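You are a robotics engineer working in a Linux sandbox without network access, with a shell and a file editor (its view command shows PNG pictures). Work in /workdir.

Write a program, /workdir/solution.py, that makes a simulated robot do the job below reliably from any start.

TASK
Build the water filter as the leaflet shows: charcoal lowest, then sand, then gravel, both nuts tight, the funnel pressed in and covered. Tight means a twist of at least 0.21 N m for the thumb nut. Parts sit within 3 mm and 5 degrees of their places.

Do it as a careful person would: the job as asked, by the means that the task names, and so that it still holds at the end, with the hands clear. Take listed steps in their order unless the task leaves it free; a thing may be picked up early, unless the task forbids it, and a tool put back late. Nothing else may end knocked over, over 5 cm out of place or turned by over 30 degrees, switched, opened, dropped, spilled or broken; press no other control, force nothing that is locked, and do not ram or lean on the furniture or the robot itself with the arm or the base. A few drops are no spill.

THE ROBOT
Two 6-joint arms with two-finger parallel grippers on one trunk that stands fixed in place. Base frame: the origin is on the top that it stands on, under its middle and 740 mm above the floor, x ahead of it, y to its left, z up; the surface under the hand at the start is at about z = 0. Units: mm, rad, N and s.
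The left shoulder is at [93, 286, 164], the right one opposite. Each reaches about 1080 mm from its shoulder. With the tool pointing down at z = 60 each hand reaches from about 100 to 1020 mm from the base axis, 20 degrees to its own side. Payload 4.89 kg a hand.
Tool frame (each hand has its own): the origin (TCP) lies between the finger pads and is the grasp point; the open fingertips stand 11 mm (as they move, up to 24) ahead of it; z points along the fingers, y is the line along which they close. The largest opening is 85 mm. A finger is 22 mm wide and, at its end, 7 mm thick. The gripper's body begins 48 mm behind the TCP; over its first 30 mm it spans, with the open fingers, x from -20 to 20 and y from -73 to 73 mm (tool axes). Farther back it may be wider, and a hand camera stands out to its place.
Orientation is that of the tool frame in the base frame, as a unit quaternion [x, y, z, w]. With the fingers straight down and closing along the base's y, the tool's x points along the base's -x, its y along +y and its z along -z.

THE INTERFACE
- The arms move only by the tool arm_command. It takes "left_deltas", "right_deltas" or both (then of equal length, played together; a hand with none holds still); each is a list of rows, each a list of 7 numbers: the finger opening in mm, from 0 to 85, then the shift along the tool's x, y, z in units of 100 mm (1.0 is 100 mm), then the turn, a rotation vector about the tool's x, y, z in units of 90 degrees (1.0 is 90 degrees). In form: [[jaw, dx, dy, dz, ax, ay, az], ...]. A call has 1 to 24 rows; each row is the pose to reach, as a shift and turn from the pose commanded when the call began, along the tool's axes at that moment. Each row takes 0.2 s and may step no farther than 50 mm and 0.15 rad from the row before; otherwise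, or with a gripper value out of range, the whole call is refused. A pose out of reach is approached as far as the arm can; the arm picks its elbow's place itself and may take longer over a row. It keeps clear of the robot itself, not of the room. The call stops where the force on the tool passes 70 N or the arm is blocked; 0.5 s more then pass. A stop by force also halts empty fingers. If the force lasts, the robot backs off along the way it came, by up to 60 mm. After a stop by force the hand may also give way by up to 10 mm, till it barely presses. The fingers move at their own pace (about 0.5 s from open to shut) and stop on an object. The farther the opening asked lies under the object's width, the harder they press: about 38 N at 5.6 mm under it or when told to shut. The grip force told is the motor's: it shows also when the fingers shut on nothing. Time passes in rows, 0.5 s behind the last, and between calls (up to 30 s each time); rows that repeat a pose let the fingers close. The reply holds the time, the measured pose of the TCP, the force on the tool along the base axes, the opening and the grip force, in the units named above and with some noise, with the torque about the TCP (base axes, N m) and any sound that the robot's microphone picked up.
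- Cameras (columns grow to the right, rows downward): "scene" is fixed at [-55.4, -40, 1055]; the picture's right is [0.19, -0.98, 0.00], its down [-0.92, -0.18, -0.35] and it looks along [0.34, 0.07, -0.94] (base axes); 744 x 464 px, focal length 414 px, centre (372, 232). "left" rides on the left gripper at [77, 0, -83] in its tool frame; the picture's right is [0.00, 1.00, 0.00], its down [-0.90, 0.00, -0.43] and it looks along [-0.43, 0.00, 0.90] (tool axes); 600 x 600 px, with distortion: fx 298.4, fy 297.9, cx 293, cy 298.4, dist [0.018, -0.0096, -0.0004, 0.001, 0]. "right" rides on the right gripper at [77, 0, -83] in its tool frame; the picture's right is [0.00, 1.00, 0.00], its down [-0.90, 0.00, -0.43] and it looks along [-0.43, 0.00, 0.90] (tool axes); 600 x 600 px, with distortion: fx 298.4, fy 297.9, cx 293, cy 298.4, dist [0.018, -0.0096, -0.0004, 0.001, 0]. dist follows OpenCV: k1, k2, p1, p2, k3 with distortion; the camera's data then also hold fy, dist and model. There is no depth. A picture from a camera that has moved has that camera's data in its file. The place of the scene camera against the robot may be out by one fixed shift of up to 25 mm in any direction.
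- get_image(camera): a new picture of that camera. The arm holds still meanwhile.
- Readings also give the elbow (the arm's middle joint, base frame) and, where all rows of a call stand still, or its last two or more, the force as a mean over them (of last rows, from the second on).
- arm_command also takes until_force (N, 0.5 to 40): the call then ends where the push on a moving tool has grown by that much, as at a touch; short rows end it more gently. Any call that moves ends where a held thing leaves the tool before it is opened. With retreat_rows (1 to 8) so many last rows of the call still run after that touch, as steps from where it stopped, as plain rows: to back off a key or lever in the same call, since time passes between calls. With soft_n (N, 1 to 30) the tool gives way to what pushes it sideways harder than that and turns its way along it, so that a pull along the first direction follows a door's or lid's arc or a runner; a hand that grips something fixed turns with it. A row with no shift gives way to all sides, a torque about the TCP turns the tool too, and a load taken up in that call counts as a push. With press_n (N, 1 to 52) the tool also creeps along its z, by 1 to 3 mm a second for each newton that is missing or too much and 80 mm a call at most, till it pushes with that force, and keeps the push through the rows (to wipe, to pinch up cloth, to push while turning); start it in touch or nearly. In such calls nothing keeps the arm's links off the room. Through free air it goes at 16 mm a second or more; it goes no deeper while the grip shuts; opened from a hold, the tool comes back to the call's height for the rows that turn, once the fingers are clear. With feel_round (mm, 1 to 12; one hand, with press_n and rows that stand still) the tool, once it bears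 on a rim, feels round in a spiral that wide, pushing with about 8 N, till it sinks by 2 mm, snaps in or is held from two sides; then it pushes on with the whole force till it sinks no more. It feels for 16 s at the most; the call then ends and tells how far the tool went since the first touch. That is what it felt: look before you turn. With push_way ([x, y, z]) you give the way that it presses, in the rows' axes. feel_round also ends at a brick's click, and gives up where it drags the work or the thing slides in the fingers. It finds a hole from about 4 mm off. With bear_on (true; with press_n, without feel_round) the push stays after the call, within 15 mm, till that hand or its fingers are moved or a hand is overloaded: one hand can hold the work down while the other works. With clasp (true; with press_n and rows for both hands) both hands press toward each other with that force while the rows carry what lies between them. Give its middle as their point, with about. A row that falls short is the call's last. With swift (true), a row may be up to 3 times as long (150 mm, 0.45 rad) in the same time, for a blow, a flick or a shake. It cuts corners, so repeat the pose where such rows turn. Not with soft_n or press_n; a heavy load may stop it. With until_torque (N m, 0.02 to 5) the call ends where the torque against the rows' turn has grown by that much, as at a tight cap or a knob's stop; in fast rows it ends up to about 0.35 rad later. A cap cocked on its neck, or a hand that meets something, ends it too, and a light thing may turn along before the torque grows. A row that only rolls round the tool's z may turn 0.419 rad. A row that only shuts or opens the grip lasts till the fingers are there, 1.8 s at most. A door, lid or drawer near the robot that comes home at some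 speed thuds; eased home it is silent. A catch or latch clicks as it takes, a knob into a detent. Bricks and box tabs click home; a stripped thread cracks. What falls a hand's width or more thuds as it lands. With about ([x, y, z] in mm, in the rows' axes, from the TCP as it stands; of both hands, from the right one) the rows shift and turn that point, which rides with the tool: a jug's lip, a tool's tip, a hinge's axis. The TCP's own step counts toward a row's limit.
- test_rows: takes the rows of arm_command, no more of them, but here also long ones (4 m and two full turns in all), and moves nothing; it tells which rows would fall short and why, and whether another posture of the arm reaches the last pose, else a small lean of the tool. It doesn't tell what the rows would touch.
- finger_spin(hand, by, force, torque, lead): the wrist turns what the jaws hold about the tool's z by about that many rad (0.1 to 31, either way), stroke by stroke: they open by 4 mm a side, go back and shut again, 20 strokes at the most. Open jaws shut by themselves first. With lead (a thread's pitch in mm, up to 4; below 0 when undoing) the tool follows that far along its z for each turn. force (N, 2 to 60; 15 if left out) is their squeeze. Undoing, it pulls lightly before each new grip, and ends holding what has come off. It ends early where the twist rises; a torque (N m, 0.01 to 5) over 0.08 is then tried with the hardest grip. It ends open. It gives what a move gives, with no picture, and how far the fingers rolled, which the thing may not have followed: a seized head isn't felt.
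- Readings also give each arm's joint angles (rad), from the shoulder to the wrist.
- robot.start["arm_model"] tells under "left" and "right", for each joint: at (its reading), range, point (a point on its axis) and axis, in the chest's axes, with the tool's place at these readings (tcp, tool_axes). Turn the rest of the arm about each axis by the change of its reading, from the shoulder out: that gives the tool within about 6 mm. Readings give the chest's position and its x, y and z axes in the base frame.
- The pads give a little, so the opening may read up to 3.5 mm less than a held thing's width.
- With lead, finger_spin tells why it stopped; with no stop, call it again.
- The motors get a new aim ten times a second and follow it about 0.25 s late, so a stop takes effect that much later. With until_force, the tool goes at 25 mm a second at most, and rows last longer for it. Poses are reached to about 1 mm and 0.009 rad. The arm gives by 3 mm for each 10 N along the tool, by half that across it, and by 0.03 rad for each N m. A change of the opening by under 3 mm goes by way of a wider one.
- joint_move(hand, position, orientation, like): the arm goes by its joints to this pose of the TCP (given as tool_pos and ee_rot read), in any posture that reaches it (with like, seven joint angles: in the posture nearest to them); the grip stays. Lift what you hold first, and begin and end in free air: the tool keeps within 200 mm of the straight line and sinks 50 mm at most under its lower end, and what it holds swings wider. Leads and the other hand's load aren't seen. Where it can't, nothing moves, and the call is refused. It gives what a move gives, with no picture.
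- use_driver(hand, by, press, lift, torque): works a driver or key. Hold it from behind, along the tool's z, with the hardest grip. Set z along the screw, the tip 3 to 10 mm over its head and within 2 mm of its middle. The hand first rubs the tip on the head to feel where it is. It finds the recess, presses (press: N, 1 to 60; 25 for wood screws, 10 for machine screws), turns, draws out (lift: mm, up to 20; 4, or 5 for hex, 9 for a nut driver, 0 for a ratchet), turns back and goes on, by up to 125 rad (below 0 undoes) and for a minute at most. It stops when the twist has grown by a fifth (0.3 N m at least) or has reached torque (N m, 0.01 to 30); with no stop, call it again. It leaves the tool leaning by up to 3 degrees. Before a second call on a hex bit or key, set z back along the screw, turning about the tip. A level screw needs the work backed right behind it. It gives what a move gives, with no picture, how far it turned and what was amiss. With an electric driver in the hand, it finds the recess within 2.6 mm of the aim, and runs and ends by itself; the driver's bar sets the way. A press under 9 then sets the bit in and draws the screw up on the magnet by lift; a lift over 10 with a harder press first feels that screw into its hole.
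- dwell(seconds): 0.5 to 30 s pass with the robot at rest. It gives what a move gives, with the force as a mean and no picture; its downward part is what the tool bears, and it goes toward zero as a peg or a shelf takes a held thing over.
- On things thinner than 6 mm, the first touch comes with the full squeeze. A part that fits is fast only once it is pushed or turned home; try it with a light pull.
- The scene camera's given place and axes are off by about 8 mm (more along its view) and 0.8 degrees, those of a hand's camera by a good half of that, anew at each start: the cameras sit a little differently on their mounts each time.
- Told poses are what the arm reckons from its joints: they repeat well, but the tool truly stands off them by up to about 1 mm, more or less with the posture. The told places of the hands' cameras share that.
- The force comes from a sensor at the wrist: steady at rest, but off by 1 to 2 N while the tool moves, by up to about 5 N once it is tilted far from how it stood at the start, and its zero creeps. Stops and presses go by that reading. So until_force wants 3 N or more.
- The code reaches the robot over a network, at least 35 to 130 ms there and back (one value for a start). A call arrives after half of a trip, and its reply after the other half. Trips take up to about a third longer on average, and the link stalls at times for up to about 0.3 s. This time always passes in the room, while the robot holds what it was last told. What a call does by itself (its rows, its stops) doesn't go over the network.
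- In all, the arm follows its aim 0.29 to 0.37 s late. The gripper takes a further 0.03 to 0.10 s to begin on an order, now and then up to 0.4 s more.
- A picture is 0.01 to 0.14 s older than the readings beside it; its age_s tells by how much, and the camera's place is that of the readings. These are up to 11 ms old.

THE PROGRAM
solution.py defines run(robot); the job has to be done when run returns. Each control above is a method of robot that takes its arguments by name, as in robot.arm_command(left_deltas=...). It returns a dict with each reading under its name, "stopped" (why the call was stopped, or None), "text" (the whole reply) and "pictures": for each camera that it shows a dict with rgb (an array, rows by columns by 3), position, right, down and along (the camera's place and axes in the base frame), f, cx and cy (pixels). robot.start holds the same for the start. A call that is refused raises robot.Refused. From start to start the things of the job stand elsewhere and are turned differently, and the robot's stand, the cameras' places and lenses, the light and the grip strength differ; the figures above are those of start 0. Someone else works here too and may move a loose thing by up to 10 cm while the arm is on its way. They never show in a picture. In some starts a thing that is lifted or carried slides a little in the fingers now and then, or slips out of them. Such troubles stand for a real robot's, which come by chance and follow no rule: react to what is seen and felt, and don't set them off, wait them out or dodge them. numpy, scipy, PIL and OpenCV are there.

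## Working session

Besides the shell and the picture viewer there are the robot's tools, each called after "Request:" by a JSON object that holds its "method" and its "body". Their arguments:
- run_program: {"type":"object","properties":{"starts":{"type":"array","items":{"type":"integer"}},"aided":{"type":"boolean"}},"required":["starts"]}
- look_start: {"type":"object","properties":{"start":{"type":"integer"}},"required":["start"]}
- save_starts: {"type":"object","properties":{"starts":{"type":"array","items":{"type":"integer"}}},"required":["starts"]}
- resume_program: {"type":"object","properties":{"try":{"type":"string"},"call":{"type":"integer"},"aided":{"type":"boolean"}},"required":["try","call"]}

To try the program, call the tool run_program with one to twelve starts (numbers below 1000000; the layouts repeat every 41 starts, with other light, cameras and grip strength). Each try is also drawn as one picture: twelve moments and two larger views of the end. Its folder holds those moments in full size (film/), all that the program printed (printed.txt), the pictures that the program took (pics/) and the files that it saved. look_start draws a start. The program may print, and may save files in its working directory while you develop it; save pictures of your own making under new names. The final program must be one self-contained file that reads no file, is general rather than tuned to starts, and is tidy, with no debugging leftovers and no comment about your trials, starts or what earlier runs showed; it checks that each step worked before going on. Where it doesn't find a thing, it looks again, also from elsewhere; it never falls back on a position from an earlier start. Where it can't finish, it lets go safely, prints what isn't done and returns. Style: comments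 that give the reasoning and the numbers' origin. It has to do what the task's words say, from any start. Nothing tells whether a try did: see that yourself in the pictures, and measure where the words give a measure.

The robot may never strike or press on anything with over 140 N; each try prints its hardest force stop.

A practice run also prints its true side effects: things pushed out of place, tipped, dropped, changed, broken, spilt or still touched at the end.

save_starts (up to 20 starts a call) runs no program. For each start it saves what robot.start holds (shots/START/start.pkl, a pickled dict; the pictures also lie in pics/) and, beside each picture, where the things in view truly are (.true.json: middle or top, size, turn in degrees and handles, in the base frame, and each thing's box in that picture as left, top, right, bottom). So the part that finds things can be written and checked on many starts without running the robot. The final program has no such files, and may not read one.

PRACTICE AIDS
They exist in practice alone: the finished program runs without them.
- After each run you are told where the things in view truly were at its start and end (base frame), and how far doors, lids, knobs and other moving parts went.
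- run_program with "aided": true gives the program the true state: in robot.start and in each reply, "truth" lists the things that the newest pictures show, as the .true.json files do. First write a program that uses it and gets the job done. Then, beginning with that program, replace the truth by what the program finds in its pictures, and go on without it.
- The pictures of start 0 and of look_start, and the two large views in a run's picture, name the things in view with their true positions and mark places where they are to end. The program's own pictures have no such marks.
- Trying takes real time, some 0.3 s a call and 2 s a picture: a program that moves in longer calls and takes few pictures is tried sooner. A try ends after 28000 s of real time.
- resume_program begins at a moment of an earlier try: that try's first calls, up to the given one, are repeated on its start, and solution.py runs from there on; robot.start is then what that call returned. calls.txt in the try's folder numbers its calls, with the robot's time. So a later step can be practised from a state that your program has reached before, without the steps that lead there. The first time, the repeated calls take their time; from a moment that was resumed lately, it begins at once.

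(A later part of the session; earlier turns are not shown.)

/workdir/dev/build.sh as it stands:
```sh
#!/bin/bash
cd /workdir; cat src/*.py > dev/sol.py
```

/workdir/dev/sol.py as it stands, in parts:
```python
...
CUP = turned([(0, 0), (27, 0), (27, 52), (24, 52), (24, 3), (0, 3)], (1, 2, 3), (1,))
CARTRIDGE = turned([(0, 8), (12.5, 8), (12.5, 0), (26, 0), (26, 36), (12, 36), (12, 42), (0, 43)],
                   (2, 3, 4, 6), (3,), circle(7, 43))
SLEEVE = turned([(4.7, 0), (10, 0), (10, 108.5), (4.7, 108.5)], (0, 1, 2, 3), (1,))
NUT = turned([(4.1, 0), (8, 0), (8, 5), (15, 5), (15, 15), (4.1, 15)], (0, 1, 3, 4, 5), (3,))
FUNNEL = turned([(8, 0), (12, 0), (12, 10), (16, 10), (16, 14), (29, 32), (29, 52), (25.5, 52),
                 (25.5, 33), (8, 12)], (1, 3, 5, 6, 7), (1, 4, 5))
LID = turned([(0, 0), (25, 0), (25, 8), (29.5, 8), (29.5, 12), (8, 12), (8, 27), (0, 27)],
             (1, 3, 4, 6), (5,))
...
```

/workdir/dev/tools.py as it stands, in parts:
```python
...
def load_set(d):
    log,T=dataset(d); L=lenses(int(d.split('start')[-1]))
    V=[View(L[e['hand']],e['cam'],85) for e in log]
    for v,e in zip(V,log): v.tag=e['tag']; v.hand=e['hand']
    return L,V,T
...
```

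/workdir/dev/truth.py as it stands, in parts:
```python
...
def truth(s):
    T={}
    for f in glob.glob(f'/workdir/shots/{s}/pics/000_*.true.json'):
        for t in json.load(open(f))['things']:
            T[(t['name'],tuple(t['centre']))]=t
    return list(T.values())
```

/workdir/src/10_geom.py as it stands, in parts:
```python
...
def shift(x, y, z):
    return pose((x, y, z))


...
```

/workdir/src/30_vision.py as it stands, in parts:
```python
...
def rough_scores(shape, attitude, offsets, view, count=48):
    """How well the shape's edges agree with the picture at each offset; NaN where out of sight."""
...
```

```bash
cd /workdir && cat dev/base.py dev/exp3.py dev/data.py dev/cam.py dev/sheet.py dev/truth.py; ls runs/010_start0 runs/010_start0/pics | head -50; cat shots/0/pics/000_scene.true.json | head -c 3000
```

```text
import math, pickle, json
import numpy as np
from scipy.spatial.transform import Rotation as Rot

def down(yaw, pitch=0.0):
    """tool pointing down, x axis at yaw+180; pitch leans the fingers toward the yaw direction"""
    R = np.array([[-1.,0,0],[0,1,0],[0,0,-1]])
    return Rot.from_euler('z',yaw).as_matrix() @ Rot.from_euler('y',-pitch).as_matrix() @ R

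def extra(r): return [l for l in r['text'].split('\n') if not l.startswith(('left_','right_','chest','time','left joints','right joints','stops so'))]
class Arm:
    def __init__(s, W, hand):
        s.W=W; s.hand=hand; s.jaw=85.0; s.sync()
    def sync(s):
        s.p=s.pos(); s.R=s.rot()
    def pos(s): return np.array(s.W.last[s.hand+'_tool_pos'],float)
    def rot(s): return Rot.from_quat(s.W.last[s.hand+'_ee_rot']).as_matrix()
    def force(s): return np.array(s.W.last[s.hand+'_wrist_force'],float)
    def width(s): return s.W.last[s.hand+'_width']
    def rows(s,poses):
        return [[float(j),*(s.R.T@(p-s.p)/100).tolist(),*(Rot.from_matrix(s.R.T@R).as_rotvec()/(math.pi/2)).tolist()] for p,R,j in poses]
    def send(s,poses,**kw):
        r=s.W.robot.arm_command(**{s.hand+'_deltas':s.rows(poses)},**kw)
        s.W.last=r; s.jaw=poses[-1][2]
        if r['stopped'] or kw.get('press_n'): s.sync()
        else:
            s.p,s.R=poses[-1][0].copy(),poses[-1][1].copy()
            e=np.linalg.norm(s.pos()-s.p); a=Rot.from_matrix(s.R.T@s.rot()).magnitude()
            if e>8 or a>0.06 or 'out of reach' in r['text']:
                print('SHORT',s.hand,s.p.round(),s.pos(),round(a,3),extra(r)); s.sync()
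        return r
    def go(s,p=None,R=None,jaw=None,step=45,turn=0.14,hold=0,**kw):
        p=s.p if p is None else np.array(p,float); R=s.R if R is None else R; jaw=s.jaw if jaw is None else jaw
        rv=Rot.from_matrix(s.R.T@R).as_rotvec()
        n=max(1,math.ceil(np.linalg.norm(p-s.p)/step),math.ceil(np.linalg.norm(rv)/turn))
        poses=[(s.p+(p-s.p)*k/n,s.R@Rot.from_rotvec(rv*k/n).as_matrix(),jaw) for k in range(1,n+1)]+[(p,R,jaw)]*hold
        while poses:
            m=min(len(poses),24)
            for i in range(m):
                if np.linalg.norm(Rot.from_matrix(s.R.T@poses[i][1]).as_rotvec())>2.8: m=i;break
            r=s.send(poses[:m],**kw); poses=poses[m:]
            if r['stopped']: print('STOP',r['stopped'][:90]); break
        return r
    def look(s):
        r=s.W.robot.get_image(camera=s.hand); s.W.last=r
        return r['pictures'][s.hand]

class World:
    def __init__(s,robot):
        s.robot=robot; s.last=robot.start
        s.L=Arm(s,'left'); s.R=Arm(s,'right')
def run(robot):
    W=World(robot); log=[]
    def shot(A,tag):
        rd={k:v for k,v in W.last.items() if k.startswith(A.hand)}
        p=A.look(); log.append(dict(tag=tag,hand=A.hand,cam={k:v for k,v in p.items() if k!='rgb'},truth=W.last['truth'],before=rd,after={k:v for k,v in W.last.items() if k.startswith(A.hand)},text=W.last['text']))
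        W.last=dict(keep,**{})
    def go(A,*a,**k):
        nonlocal keep
        keep=A.go(*a,**k)
    keep=W.last
    T={}
    for A in (W.L,W.R): go(A,[*A.p[:2],400])
    for A,s in ((W.L,1),(W.R,-1)): go(A,[450,s*470,420])
    for A,s in ((W.L,1),(W.R,-1)):
        for x,y,z,yaw,pitch in ((500,400,340,0,-0.25),(480,130,340,-40,-0.25),(400,120,340,80,-0.25),(230,60,340,100,-0.1),(260,200,340,-80,-0.25)):
            go(A,[x,s*y,z],down(s*math.radians(yaw),pitch),hold=2); shot(A,'survey')
            for t in log[-1]['truth']: T[t['name']]=t
        C=np.array(T['filter stand']['centre']); ya=math.radians(T['filter stand']['yaw'])
        y0=(ya+math.pi/2+s*0.7+math.pi/2)%math.pi-math.pi/2-s*0.7
        for dy in (0,s*math.pi if s*y0<-1.2 else -s*math.pi):
            go(A,[C[0],C[1],340],down(y0+dy/2)); go(A,[C[0],C[1],340],down(y0+dy))
            go(A,[C[0],C[1],275],hold=2); shot(A,'stand')
        go(A,[C[0],C[1],340],down(y0+dy/2)); go(A,[C[0],C[1],340],down(y0))
        for n in (('spout plate','top plate','funnel') if s>0 else ('steel cup','thumb nut','funnel lid')):
            if n not in T: continue
            c=np.array(T[n]['centre'])
            if np.hypot(c[0]-60,c[1]-420*s)<250 or np.hypot(*(c-C)[:2])<170 or c[0]>480 or c[0]<150: continue
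            go(A,[c[0],c[1],340],down(0)); go(A,[c[0],c[1],135],hold=2); shot(A,n); go(A,[c[0],c[1],340])
        go(A,[450,s*470,420],down(0))
    pickle.dump(log,open('log.pkl','wb'))
import pickle,glob,cv2,numpy as np
def dataset(d):
    log=pickle.load(open(d+'/log.pkl','rb'))
    f=sorted(x for x in glob.glob(d+'/pics/*.png') if '/000_' not in x)
    assert len(f)==len(log),(len(f),len(log))
    T=[]
    for e,x in zip(log,f):
        e['cam']['rgb']=cv2.imread(x)[...,::-1].copy(); e['file']=x
        for t in e['truth']:
            if not any(u['name']==t['name'] and np.linalg.norm(np.array(u['centre'])-t['centre'])<15 for u in T): T.append(t)
    return log,T
import json, numpy as np, cv2
def load(f):
    d=json.load(open(f[:-4]+'.json')); d['rgb']=cv2.imread(f)[...,::-1].copy()
    for k in ('position','right','down','along'): d[k]=np.array(d[k],float)
    return d
def proj(c,P):
    P=np.asarray(P,float)-c['position']
    x=P@c['right'];y=P@c['down'];z=P@c['along']; x=x/z;y=y/z
    if 'dist' in c:
        k1,k2,p1,p2,k3=c['dist']; r2=x*x+y*y; k=1+r2*(k1+r2*(k2+r2*k3))
        x,y=x*k+2*p1*x*y+p2*(r2+2*x*x), y*k+p1*(r2+2*y*y)+2*p2*x*y
    return np.stack([c['cx']+c['f']*x,c['cy']+c.get('fy',c['f'])*y],-1)
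def rectify(c,o,u,v,w,h,s=1.0):
    U,V=np.meshgrid(np.arange(w),np.arange(h))
    P=np.array(o)+U[...,None]*np.array(u)*s+V[...,None]*np.array(v)*s
    q=proj(c,P).astype(np.float32)
    return cv2.remap(c['rgb'],q[...,0],q[...,1],cv2.INTER_CUBIC)
def aim(c,P,size,px=400):
    """virtual camera view centred on P, upright, size mm wide"""
    a=np.array(P,float)-c['position']; a/=np.linalg.norm(a)
    r=np.cross(a,[0,0,1.]); r/=np.linalg.norm(r); d=np.cross(a,r)
    s=size/px
    return rectify(c,np.array(P)-r*size/2-d*size/2,r,d,px,px,s)
def bright(im,q=99.5):
    return (255*np.clip(im/np.percentile(im,q),0,1)**0.8).astype(np.uint8)
import sys
from PIL import Image, ImageDraw
def sheet(files,out,cols,scale=1.0,labels=None):
    ims=[Image.open(f).convert('RGB') if isinstance(f,str) else Image.fromarray(f) for f in files]
    w=max(i.width for i in ims);h=max(i.height for i in ims)
    w=int(w*scale);h=int(h*scale)
    rows=(len(ims)+cols-1)//cols
    S=Image.new('RGB',(w*cols,h*rows))
    for k,i in enumerate(ims):
        i=i.resize((int(i.width*scale),int(i.height*scale)),Image.LANCZOS)
        d=ImageDraw.Draw(i); d.text((3,3),str(labels[k] if labels else (files[k][-32:] if isinstance(files[k],str) else k)),fill=(255,255,0))
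        S.paste(i,((k%cols)*w,(k//cols)*h))
    S.save(out)
if __name__=='__main__':
    sheet(sys.argv[4:],sys.argv[1],int(sys.argv[2]),float(sys.argv[3]))
import json,glob
def truth(s):
    T={}
    for f in glob.glob(f'/workdir/shots/{s}/pics/000_*.true.json'):
        for t in json.load(open(f))['things']:
            T[(t['name'],tuple(t['centre']))]=t
    return list(T.values())
runs/010_start0:
calls.txt
film
film.png
log.pkl
pics
printed.txt
solution.py

runs/010_start0/pics:
000_left.json
000_left.png
000_right.json
000_right.png
000_scene.json
000_scene.png
007_left.json
007_left.png
009_left.json
009_left.png
012_left.json
012_left.png
014_left.json
014_left.png
018_left.json
018_left.png
023_left.json
023_left.png
028_left.json
028_left.png
035_left.json
035_left.png
039_right.json
039_right.png
042_right.json
042_right.png
044_right.json
044_right.png
047_right.json
047_right.png
051_right.json
051_right.png
055_right.json
055_right.png
060_right.json
060_right.png
067_right.json
067_right.png
072_right.json
072_right.png
{"time_s": 0.0, "things": [{"name": "filter stand", "centre": [360.0, -70.0, 111.0], "size": [160.0, 100.0, 223.0], "yaw": 9.0, "tilt": 0, "foot_top_z": [0.0, 223.0], "box": [388, 179, 426, 266]}, {"name": "steel cup", "centre": [106.0, -199.0, 26.0], "size": [54.0, 54.0, 52.0], "yaw": 48.0, "tilt": 0, "foot_top_z": [0.0, 52.0], "box": [430, 326, 456, 352]}, {"name": "spacer sleeve", "centre": [398.0, 300.0, 59.0], "size": [20.0, 20.0, 108.0], "yaw": -91.0, "tilt": 0, "foot_top_z": [5.0, 114.0], "box": [267, 179, 283, 204]}, {"name": "spacer sleeve", "centre": [397.0, 250.0, 59.0], "size": [20.0, 20.0, 108.0], "yaw": -91.0, "tilt": 0, "foot_top_z": [5.0, 114.0], "box": [285, 183, 300, 207]}, {"name": "spout plate", "centre": [369.0, 432.0,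 12.0], "size": [144.0, 54.0, 24.0], "yaw": -7.0, "tilt": 0, "foot_top_z": [0.0, 24.0], "box": [215, 176, 250, 226]}, {"name": "top plate", "centre": [352.0, 50.0, 10.0], "size": [144.0, 54.0, 19.0], "yaw": -174.0, "tilt": 0, "foot_top_z": [0.0, 19.0], "box": [350, 207, 375, 258]}, {"name": "charcoal cartridge", "centre": [131.0, -50.0, 22.0], "size": [52.0, 52.0, 43.0], "yaw": 39.0, "tilt": 0, "foot_top_z": [0.0, 43.0], "box": [374, 306, 395, 329]}, {"name": "sand cartridge", "centre": [125.0, 43.0, 22.0], "size": [52.0, 52.0, 43.0], "yaw": -179.0, "tilt": 0, "foot_top_z": [0.0, 43.0], "box": [337, 301, 358, 325]}, {"name": "gravel cartridge", "centre": [220.0, -142.0, 22.0], "size": [52.0, 52.0, 43.0], "yaw": -23.0, "tilt": 0, "foot_top_z": [0.0, 43.0], "box": [415, 279, 437, 302]}, {"name": "funnel lid", "centre": [273.0, -237.0, 14.0], "size": [59.0, 59.0, 27.0], "yaw": -163.0, "tilt": 0, "foot_top_z": [0.0, 27.0], "box": [453, 267, 476, 290]}, {"name": "thumb nut", "centre": [207.0, -56.0, 8.0], "size": [30.0, 30.0, 15.0], "yaw": -70.0, "tilt": 0, "foot_top_z": [0.0, 15.0], "box": [386, 283, 398, 296]}, {"name": "thumb nut", "centre": [381.0, -254.0, 8.0], "size": [30.0, 30.0, 15.0], "yaw": -178.0, "tilt": 0, "foot_top_z": [0.0, 15.0], "box": [469, 236, 481, 247]}, {"name": "funnel", "centre": [272.0, 372.0, 22.0], "size": [58.0, 58.0, 52.0], "yaw": 64.0, "tilt": 62, "foot_top_z": [-20.0, 65.0], "box": [227, 222, 250, 244]}, {"name": "leaflet", "centre": [564.0, -10.0, 133.0], "size": [420.0, 193.0, 265.0], "yaw": -90.0, "tilt": 0, "foot_top_z": [0.0, 265.0], "box": [320, 80, 494, 211]}, {"name": "red fuse", "centre": [347.0, -390.0, 23.0], "size": [9.0, 29.0, 33.0], "yaw": -90.0, "tilt": 0, "foot_top_z": [6.0, 39.0], "box": [524, 254, 531, 267]}]}
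```

View /workdir/start0/pics/000_scene.png

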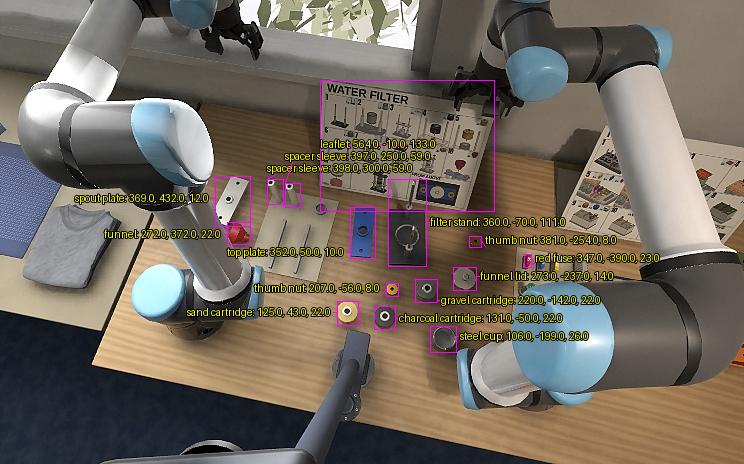

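```bash
cd /workdir && python dev/sheet.py view/a.png 3 0.85 runs/010_start0/pics/{007,009,012,014,018}_left.png runs/010_start0/pics/{039,042,044,047}_right.png
```

```text
(no output)
```

View /workdir/view/a.png

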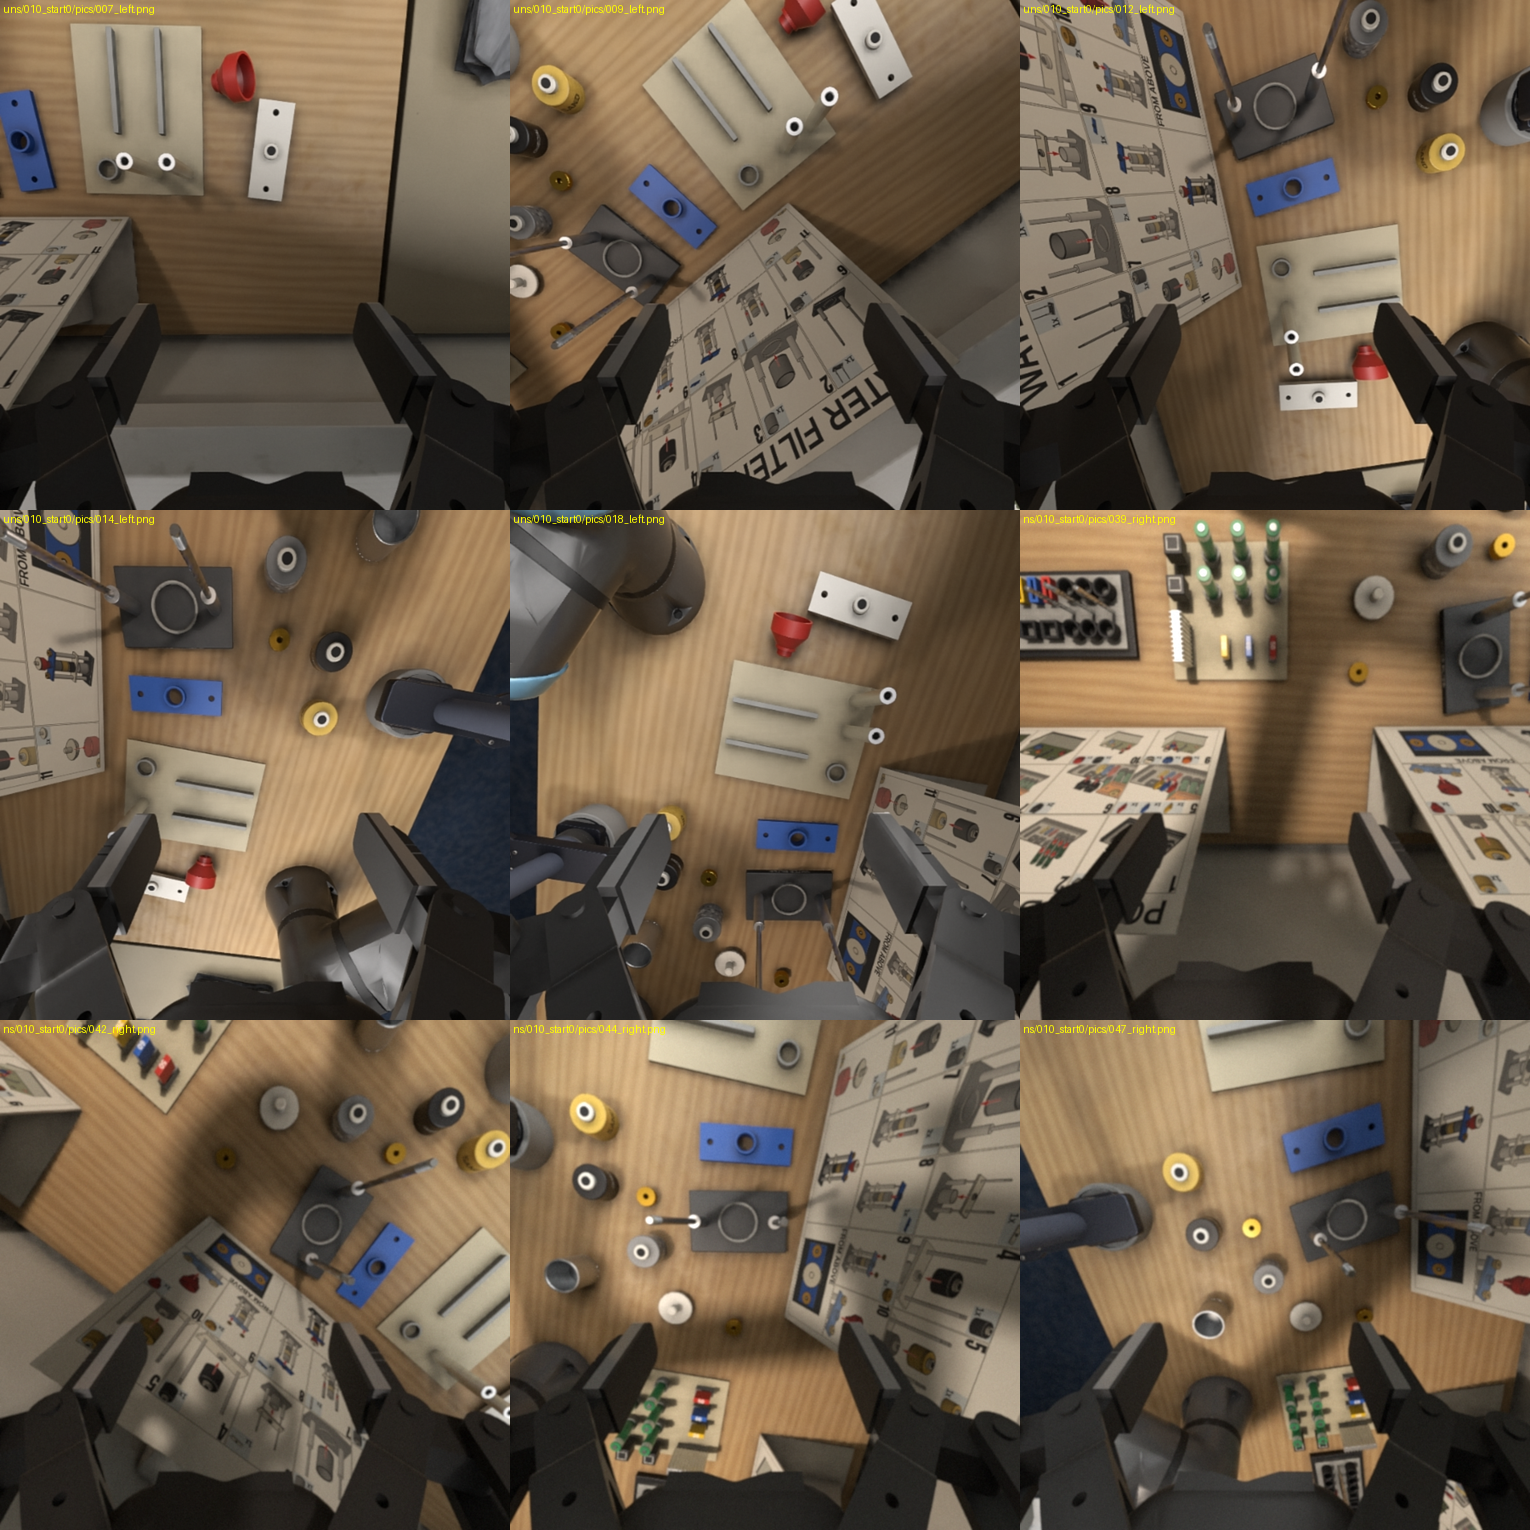

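```bash
cd /workdir && cat > dev/t1.py <<'EOF'
from tools import *
from scipy import ndimage
d=sys.argv[1]
L,V,T=load_set(d)
S=[v for v in V if v.tag=='survey']
xs=np.arange(-20,660,4.);ys=np.arange(-560,640,4.)
G=np.stack(np.meshgrid(xs,ys,indexing='ij'),-1); off=np.concatenate([G,0*G[...,:1]],-1).reshape(-1,3)
def maps(shape,att):
    M=[]
    for v in S:
        m=rough_scores(shape,att,off,v).reshape(G.shape[:2])
        seen=~np.isnan(m)
        m=ndimage.maximum_filter(np.nan_to_num(m,nan=-1),3); m[~seen]=np.nan; M.append(m)
    M=np.array(M); n=(~np.isnan(M)).sum(0)
    return np.nansum(M,0)/(n+0.7),n
for nm,sh,z in (('cart',CARTRIDGE,0),('cup',CUP,0),('lid',LID,0),('nut',NUT,0),('sleeve',SLEEVE,5),('funnel',FUNNEL,0)):
    t0=time.time(); m,n=maps(sh,shift(0,0,z))
    pk=np.argwhere((m==ndimage.maximum_filter(m,7))&(m>0.1)); pk=sorted(pk,key=lambda p:-m[tuple(p)])[:7]
    print(nm,round(time.time()-t0,1),'s')
    for p in pk:
        xy=G[tuple(p)]; t=min(T,key=lambda t:np.hypot(*(xy-t['centre'][:2])))
        print('   ',xy,round(float(m[tuple(p)]),2),n[tuple(p)],t['name'],round(np.hypot(*(xy-t['centre'][:2]))))
EOF
bash dev/build.sh; python dev/t1.py runs/010_start0; python dev/t1.py runs/010_start22
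```

```text
cart 1.0 s
    [128. -52.] 0.66 6 charcoal cartridge 4
    [128. -48.] 0.66 6 charcoal cartridge 4
    [120.  40.] 0.63 6 sand cartridge 6
    [120.  44.] 0.63 6 sand cartridge 5
    [ 220. -144.] 0.52 9 gravel cartridge 2
    [360. -72.] 0.43 9 filter stand 2
    [ 272. -236.] 0.39 5 funnel lid 1
cup 1.0 s
    [ 108. -200.] 0.57 4 steel cup 2
    [128.  44.] 0.5 6 sand cartridge 3
    [132. -52.] 0.5 5 charcoal cartridge 2
    [356. -72.] 0.46 9 filter stand 4
    [ 220. -140.] 0.41 9 gravel cartridge 2
    [ 272. -236.] 0.41 5 funnel lid 1
    [268. 380.] 0.37 3 funnel 9
lid 1.1 s
    [ 272. -240.] 0.73 6 funnel lid 3
    [360. -72.] 0.6 9 filter stand 2
    [116. -52.] 0.56 6 charcoal cartridge 15
    [108.  44.] 0.55 6 sand cartridge 17
    [ 216. -144.] 0.37 9 gravel cartridge 4
    [268. 380.] 0.36 4 funnel 9
    [  80. -220.] 0.35 4 steel cup 33
nut 2.2 s
    [204. -60.] 0.54 9 thumb nut 5
    [204. -56.] 0.54 9 thumb nut 3
    [392. 180.] 0.48 7 spacer sleeve 70
    [108. -56.] 0.46 6 charcoal cartridge 24
    [352.  52.] 0.46 9 top plate 2
    [ 380. -260.] 0.45 5 thumb nut 6
    [ 380. -256.] 0.45 5 thumb nut 2
sleeve 1.0 s
    [396. 300.] 0.45 4 spacer sleeve 2
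    [396. 304.] 0.45 4 spacer sleeve 4
    [396. 252.] 0.4 5 spacer sleeve 2
    [ 220. -480.] 0.35 2 battery cell 90
    [ 224. -480.] 0.35 2 battery cell 90
    [472. -64.] 0.32 6 leaflet 107
    [ 264. -492.] 0.31 2 finned charger 82
funnel 1.0 s
    [ 104. -204.] 0.47 4 steel cup 5
    [ 104. -200.] 0.47 4 steel cup 2
    [136. -48.] 0.42 8 charcoal cartridge 5
    [128.  44.] 0.42 7 sand cartridge 3
    [356. -68.] 0.41 9 filter stand 4
    [ 280. -232.] 0.34 5 funnel lid 9
    [272. 372.] 0.34 4 funnel 0
cart 1.0 s
    [ 140. -100.] 0.5 7 sand cartridge 7
    [ 148. -260.] 0.44 3 charcoal cartridge 9
    [396. -24.] 0.43 9 gravel cartridge 8
    [ 332. -168.] 0.38 8 funnel 5
    [272. -36.] 0.35 9 filter stand 3
    [ 380. -296.] 0.34 5 funnel lid 7
    [ 296. -268.] 0.31 5 steel cup 4
cup 1.0 s
    [ 336. -172.] 0.56 8 funnel 3
    [ 156. -248.] 0.5 3 charcoal cartridge 6
    [ 296. -272.] 0.44 5 steel cup 4
    [272. -40.] 0.43 8 filter stand 1
    [ 140. -104.] 0.39 7 sand cartridge 4
    [ 380. -296.] 0.38 5 funnel lid 7
    [396. -28.] 0.37 9 gravel cartridge 5
lid 1.1 s
    [272. -40.] 0.54 9 filter stand 1
    [ 380. -296.] 0.52 5 funnel lid 7
    [392. -36.] 0.42 9 gravel cartridge 6
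    [ 156. -248.] 0.4 4 charcoal cartridge 6
    [ 332. -184.] 0.36 8 funnel 11
    [ 132. -112.] 0.35 7 sand cartridge 7
    [ 136. -280.] 0.35 3 charcoal cartridge 32
nut 2.0 s
    [328. 200.] 0.45 7 spacer sleeve 72
    [236. 228.] 0.41 6 top plate 4
    [ 132. -280.] 0.4 3 charcoal cartridge 34
    [ 64. -92.] 0.4 6 thumb nut 1
    [392. -36.] 0.4 9 gravel cartridge 6
    [ 508. -268.] 0.37 5 thumb nut 6
    [ 484. -104.] 0.32 7 leaflet 112
sleeve 1.0 s
    [296. 316.] 0.39 5 spacer sleeve 5
    [308. 264.] 0.34 5 spacer sleeve 5
    [ 224. -484.] 0.34 2 battery cell 45
    [456. -68.] 0.33 6 gravel cartridge 75
    [ 268. -492.] 0.31 2 battery cell 52
    [ 268. -488.] 0.31 2 battery cell 48
    [ 272. -492.] 0.31 2 battery cell 52
funnel 1.0 s
    [ 336. -168.] 0.5 8 funnel 6
    [ 156. -248.] 0.44 3 charcoal cartridge 6
    [ 296. -272.] 0.38 5 steel cup 4
    [272. -40.] 0.34 9 filter stand 1
    [396. -36.] 0.33 9 gravel cartridge 8
    [ 148. -100.] 0.31 7 sand cartridge 13
    [ 380. -296.] 0.3 5 funnel lid 7
```

```bash
cd /workdir && python dev/sheet.py view/a.png 4 0.6 $(for s in 7 12 13 22 25; do ls runs/010_start$s/pics/*.png | grep -v 000_ | sed -n '1p;4p'; ls runs/010_start$s/pics/*right.png | grep -v 000_ | sed -n '1p;4p'; done); python - <<'EOF'
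import sys; sys.path.insert(0,'dev')
from truth import truth
for s in range(40):
    T=truth(s)
    print(s,[ (t['centre'],t['yaw'],t['size']) for t in T if t['name']=='parts holder'],[ (t['centre'][:2],t['yaw']) for t in T if t['name']=='spacer sleeve'])
EOF
```

```text
0 [] [([398.0, 300.0], -91.0), ([397.0, 250.0], -91.0)]
1 [] [([379.0, 341.0], -80.0), ([388.0, 291.0], -80.0)]
2 [([381.0, 243.0, 14.0], -90.0, [190.0, 240.0, 27.0])] [([465.0, 313.0], -90.0), ([465.0, 263.0], -90.0)]
3 [([310.0, 295.0, 14.0], -90.0, [190.0, 240.0, 27.0])] [([395.0, 365.0], -90.0), ([395.0, 315.0], -90.0)]
4 [] [([352.0, 323.0], -98.0), ([345.0, 274.0], -98.0)]
5 [([344.0, 251.0, 14.0], -93.0, [190.0, 240.0, 27.0])] [([432.0, 317.0], -93.0), ([430.0, 267.0], -93.0)]
6 [([240.0, 264.0, 14.0], -90.0, [190.0, 240.0, 27.0])] [([325.0, 333.0], -90.0), ([325.0, 283.0], -90.0)]
7 [] [([316.0, 260.0], -102.0), ([306.0, 211.0], -102.0)]
8 [] [([388.0, 302.0], -94.0), ([385.0, 252.0], -94.0)]
9 [] [([333.0, 356.0], -83.0), ([339.0, 306.0], -83.0)]
10 [([284.0, 333.0, 14.0], -112.0, [190.0, 240.0, 27.0])] [([389.0, 367.0], -112.0), ([370.0, 320.0], -112.0)]
11 [([317.0, 251.0, 14.0], -109.0, [190.0, 240.0, 27.0])] [([420.0, 289.0], -109.0), ([404.0, 242.0], -109.0)]
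12 [] [([422.0, 261.0], -83.0), ([428.0, 211.0], -83.0)]
13 [] [([368.0, 303.0], -104.0), ([357.0, 255.0], -104.0)]
14 [] [([362.0, 232.0], -102.0), ([352.0, 183.0], -102.0)]
15 [([348.0, 243.0, 14.0], -91.0, [190.0, 240.0, 27.0])] [([435.0, 310.0], -91.0), ([434.0, 260.0], -91.0)]
16 [([337.0, 386.0, 14.0], -81.0, [190.0, 240.0, 27.0])] [([410.0, 468.0], -81.0), ([418.0, 419.0], -81.0)]
17 [([293.0, -508.0, 10.0], -90.0, [183.0, 195.0, 19.0])] [([321.0, 281.0], -91.0), ([320.0, 231.0], -91.0)]
18 [([307.0, 225.0, 14.0], -82.0, [190.0, 240.0, 27.0])] [([381.0, 306.0], -82.0), ([388.0, 257.0], -82.0)]
19 [([374.0, 229.0, 14.0], -95.0, [190.0, 240.0, 27.0])] [([465.0, 292.0], -95.0), ([460.0, 242.0], -95.0)]
20 [] [([371.0, 349.0], -83.0), ([377.0, 299.0], -83.0)]
21 [] [([384.0, 366.0], -100.0), ([375.0, 316.0], -100.0)]
22 [] [([291.0, 316.0], -72.0), ([307.0, 269.0], -72.0)]
23 [([243.0, -558.0, 10.0], -90.0, [183.0, 195.0, 19.0])] [([295.0, 291.0], -67.0), ([314.0, 245.0], -67.0)]
24 [] [([410.0, 422.0], -99.0), ([402.0, 372.0], -99.0)]
25 [([271.0, 177.0, 14.0], -77.0, [190.0, 240.0, 27.0])] [([339.0, 264.0], -77.0), ([350.0, 215.0], -77.0)]
26 [([337.0, 213.0, 14.0], -99.0, [190.0, 240.0, 27.0])] [([432.0, 268.0], -99.0), ([424.0, 219.0], -99.0)]
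27 [] [([458.0, 304.0], -93.0), ([456.0, 254.0], -93.0)]
28 [([360.0, 145.0, 14.0], -90.0, [190.0, 240.0, 27.0])] [([445.0, 215.0], -90.0), ([445.0, 165.0], -90.0)]
29 [] [([445.0, 315.0], -90.0), ([445.0, 265.0], -90.0)]
30 [([360.0, 245.0, 14.0], -90.0, [190.0, 240.0, 27.0])] [([445.0, 315.0], -90.0), ([445.0, 265.0], -90.0)]
31 [([360.0, 195.0, 14.0], -90.0, [190.0, 240.0, 27.0])] [([445.0, 265.0], -90.0), ([445.0, 215.0], -90.0)]
32 [([323.0, 248.0, 14.0], -89.0, [190.0, 240.0, 27.0])] [([407.0, 320.0], -89.0), ([408.0, 270.0], -89.0)]
33 [] [([382.0, 272.0], -79.0), ([391.0, 223.0], -79.0)]
34 [] [([453.0, 276.0], -91.0), ([453.0, 226.0], -91.0)]
35 [([360.0, 245.0, 14.0], -90.0, [190.0, 240.0, 27.0])] [([445.0, 315.0], -90.0), ([445.0, 265.0], -90.0)]
36 [] [([445.0, 415.0], -90.0), ([445.0, 365.0], -90.0)]
37 [([292.0, 265.0, 14.0], -97.0, [190.0, 240.0, 27.0])] [([385.0, 325.0], -97.0), ([378.0, 275.0], -97.0)]
38 [([357.0, 136.0, 14.0], -88.0, [190.0, 240.0, 27.0])] [([439.0, 209.0], -88.0), ([441.0, 160.0], -88.0)]
39 [] [([390.0, 313.0], -104.0), ([377.0, 265.0], -104.0)]
```

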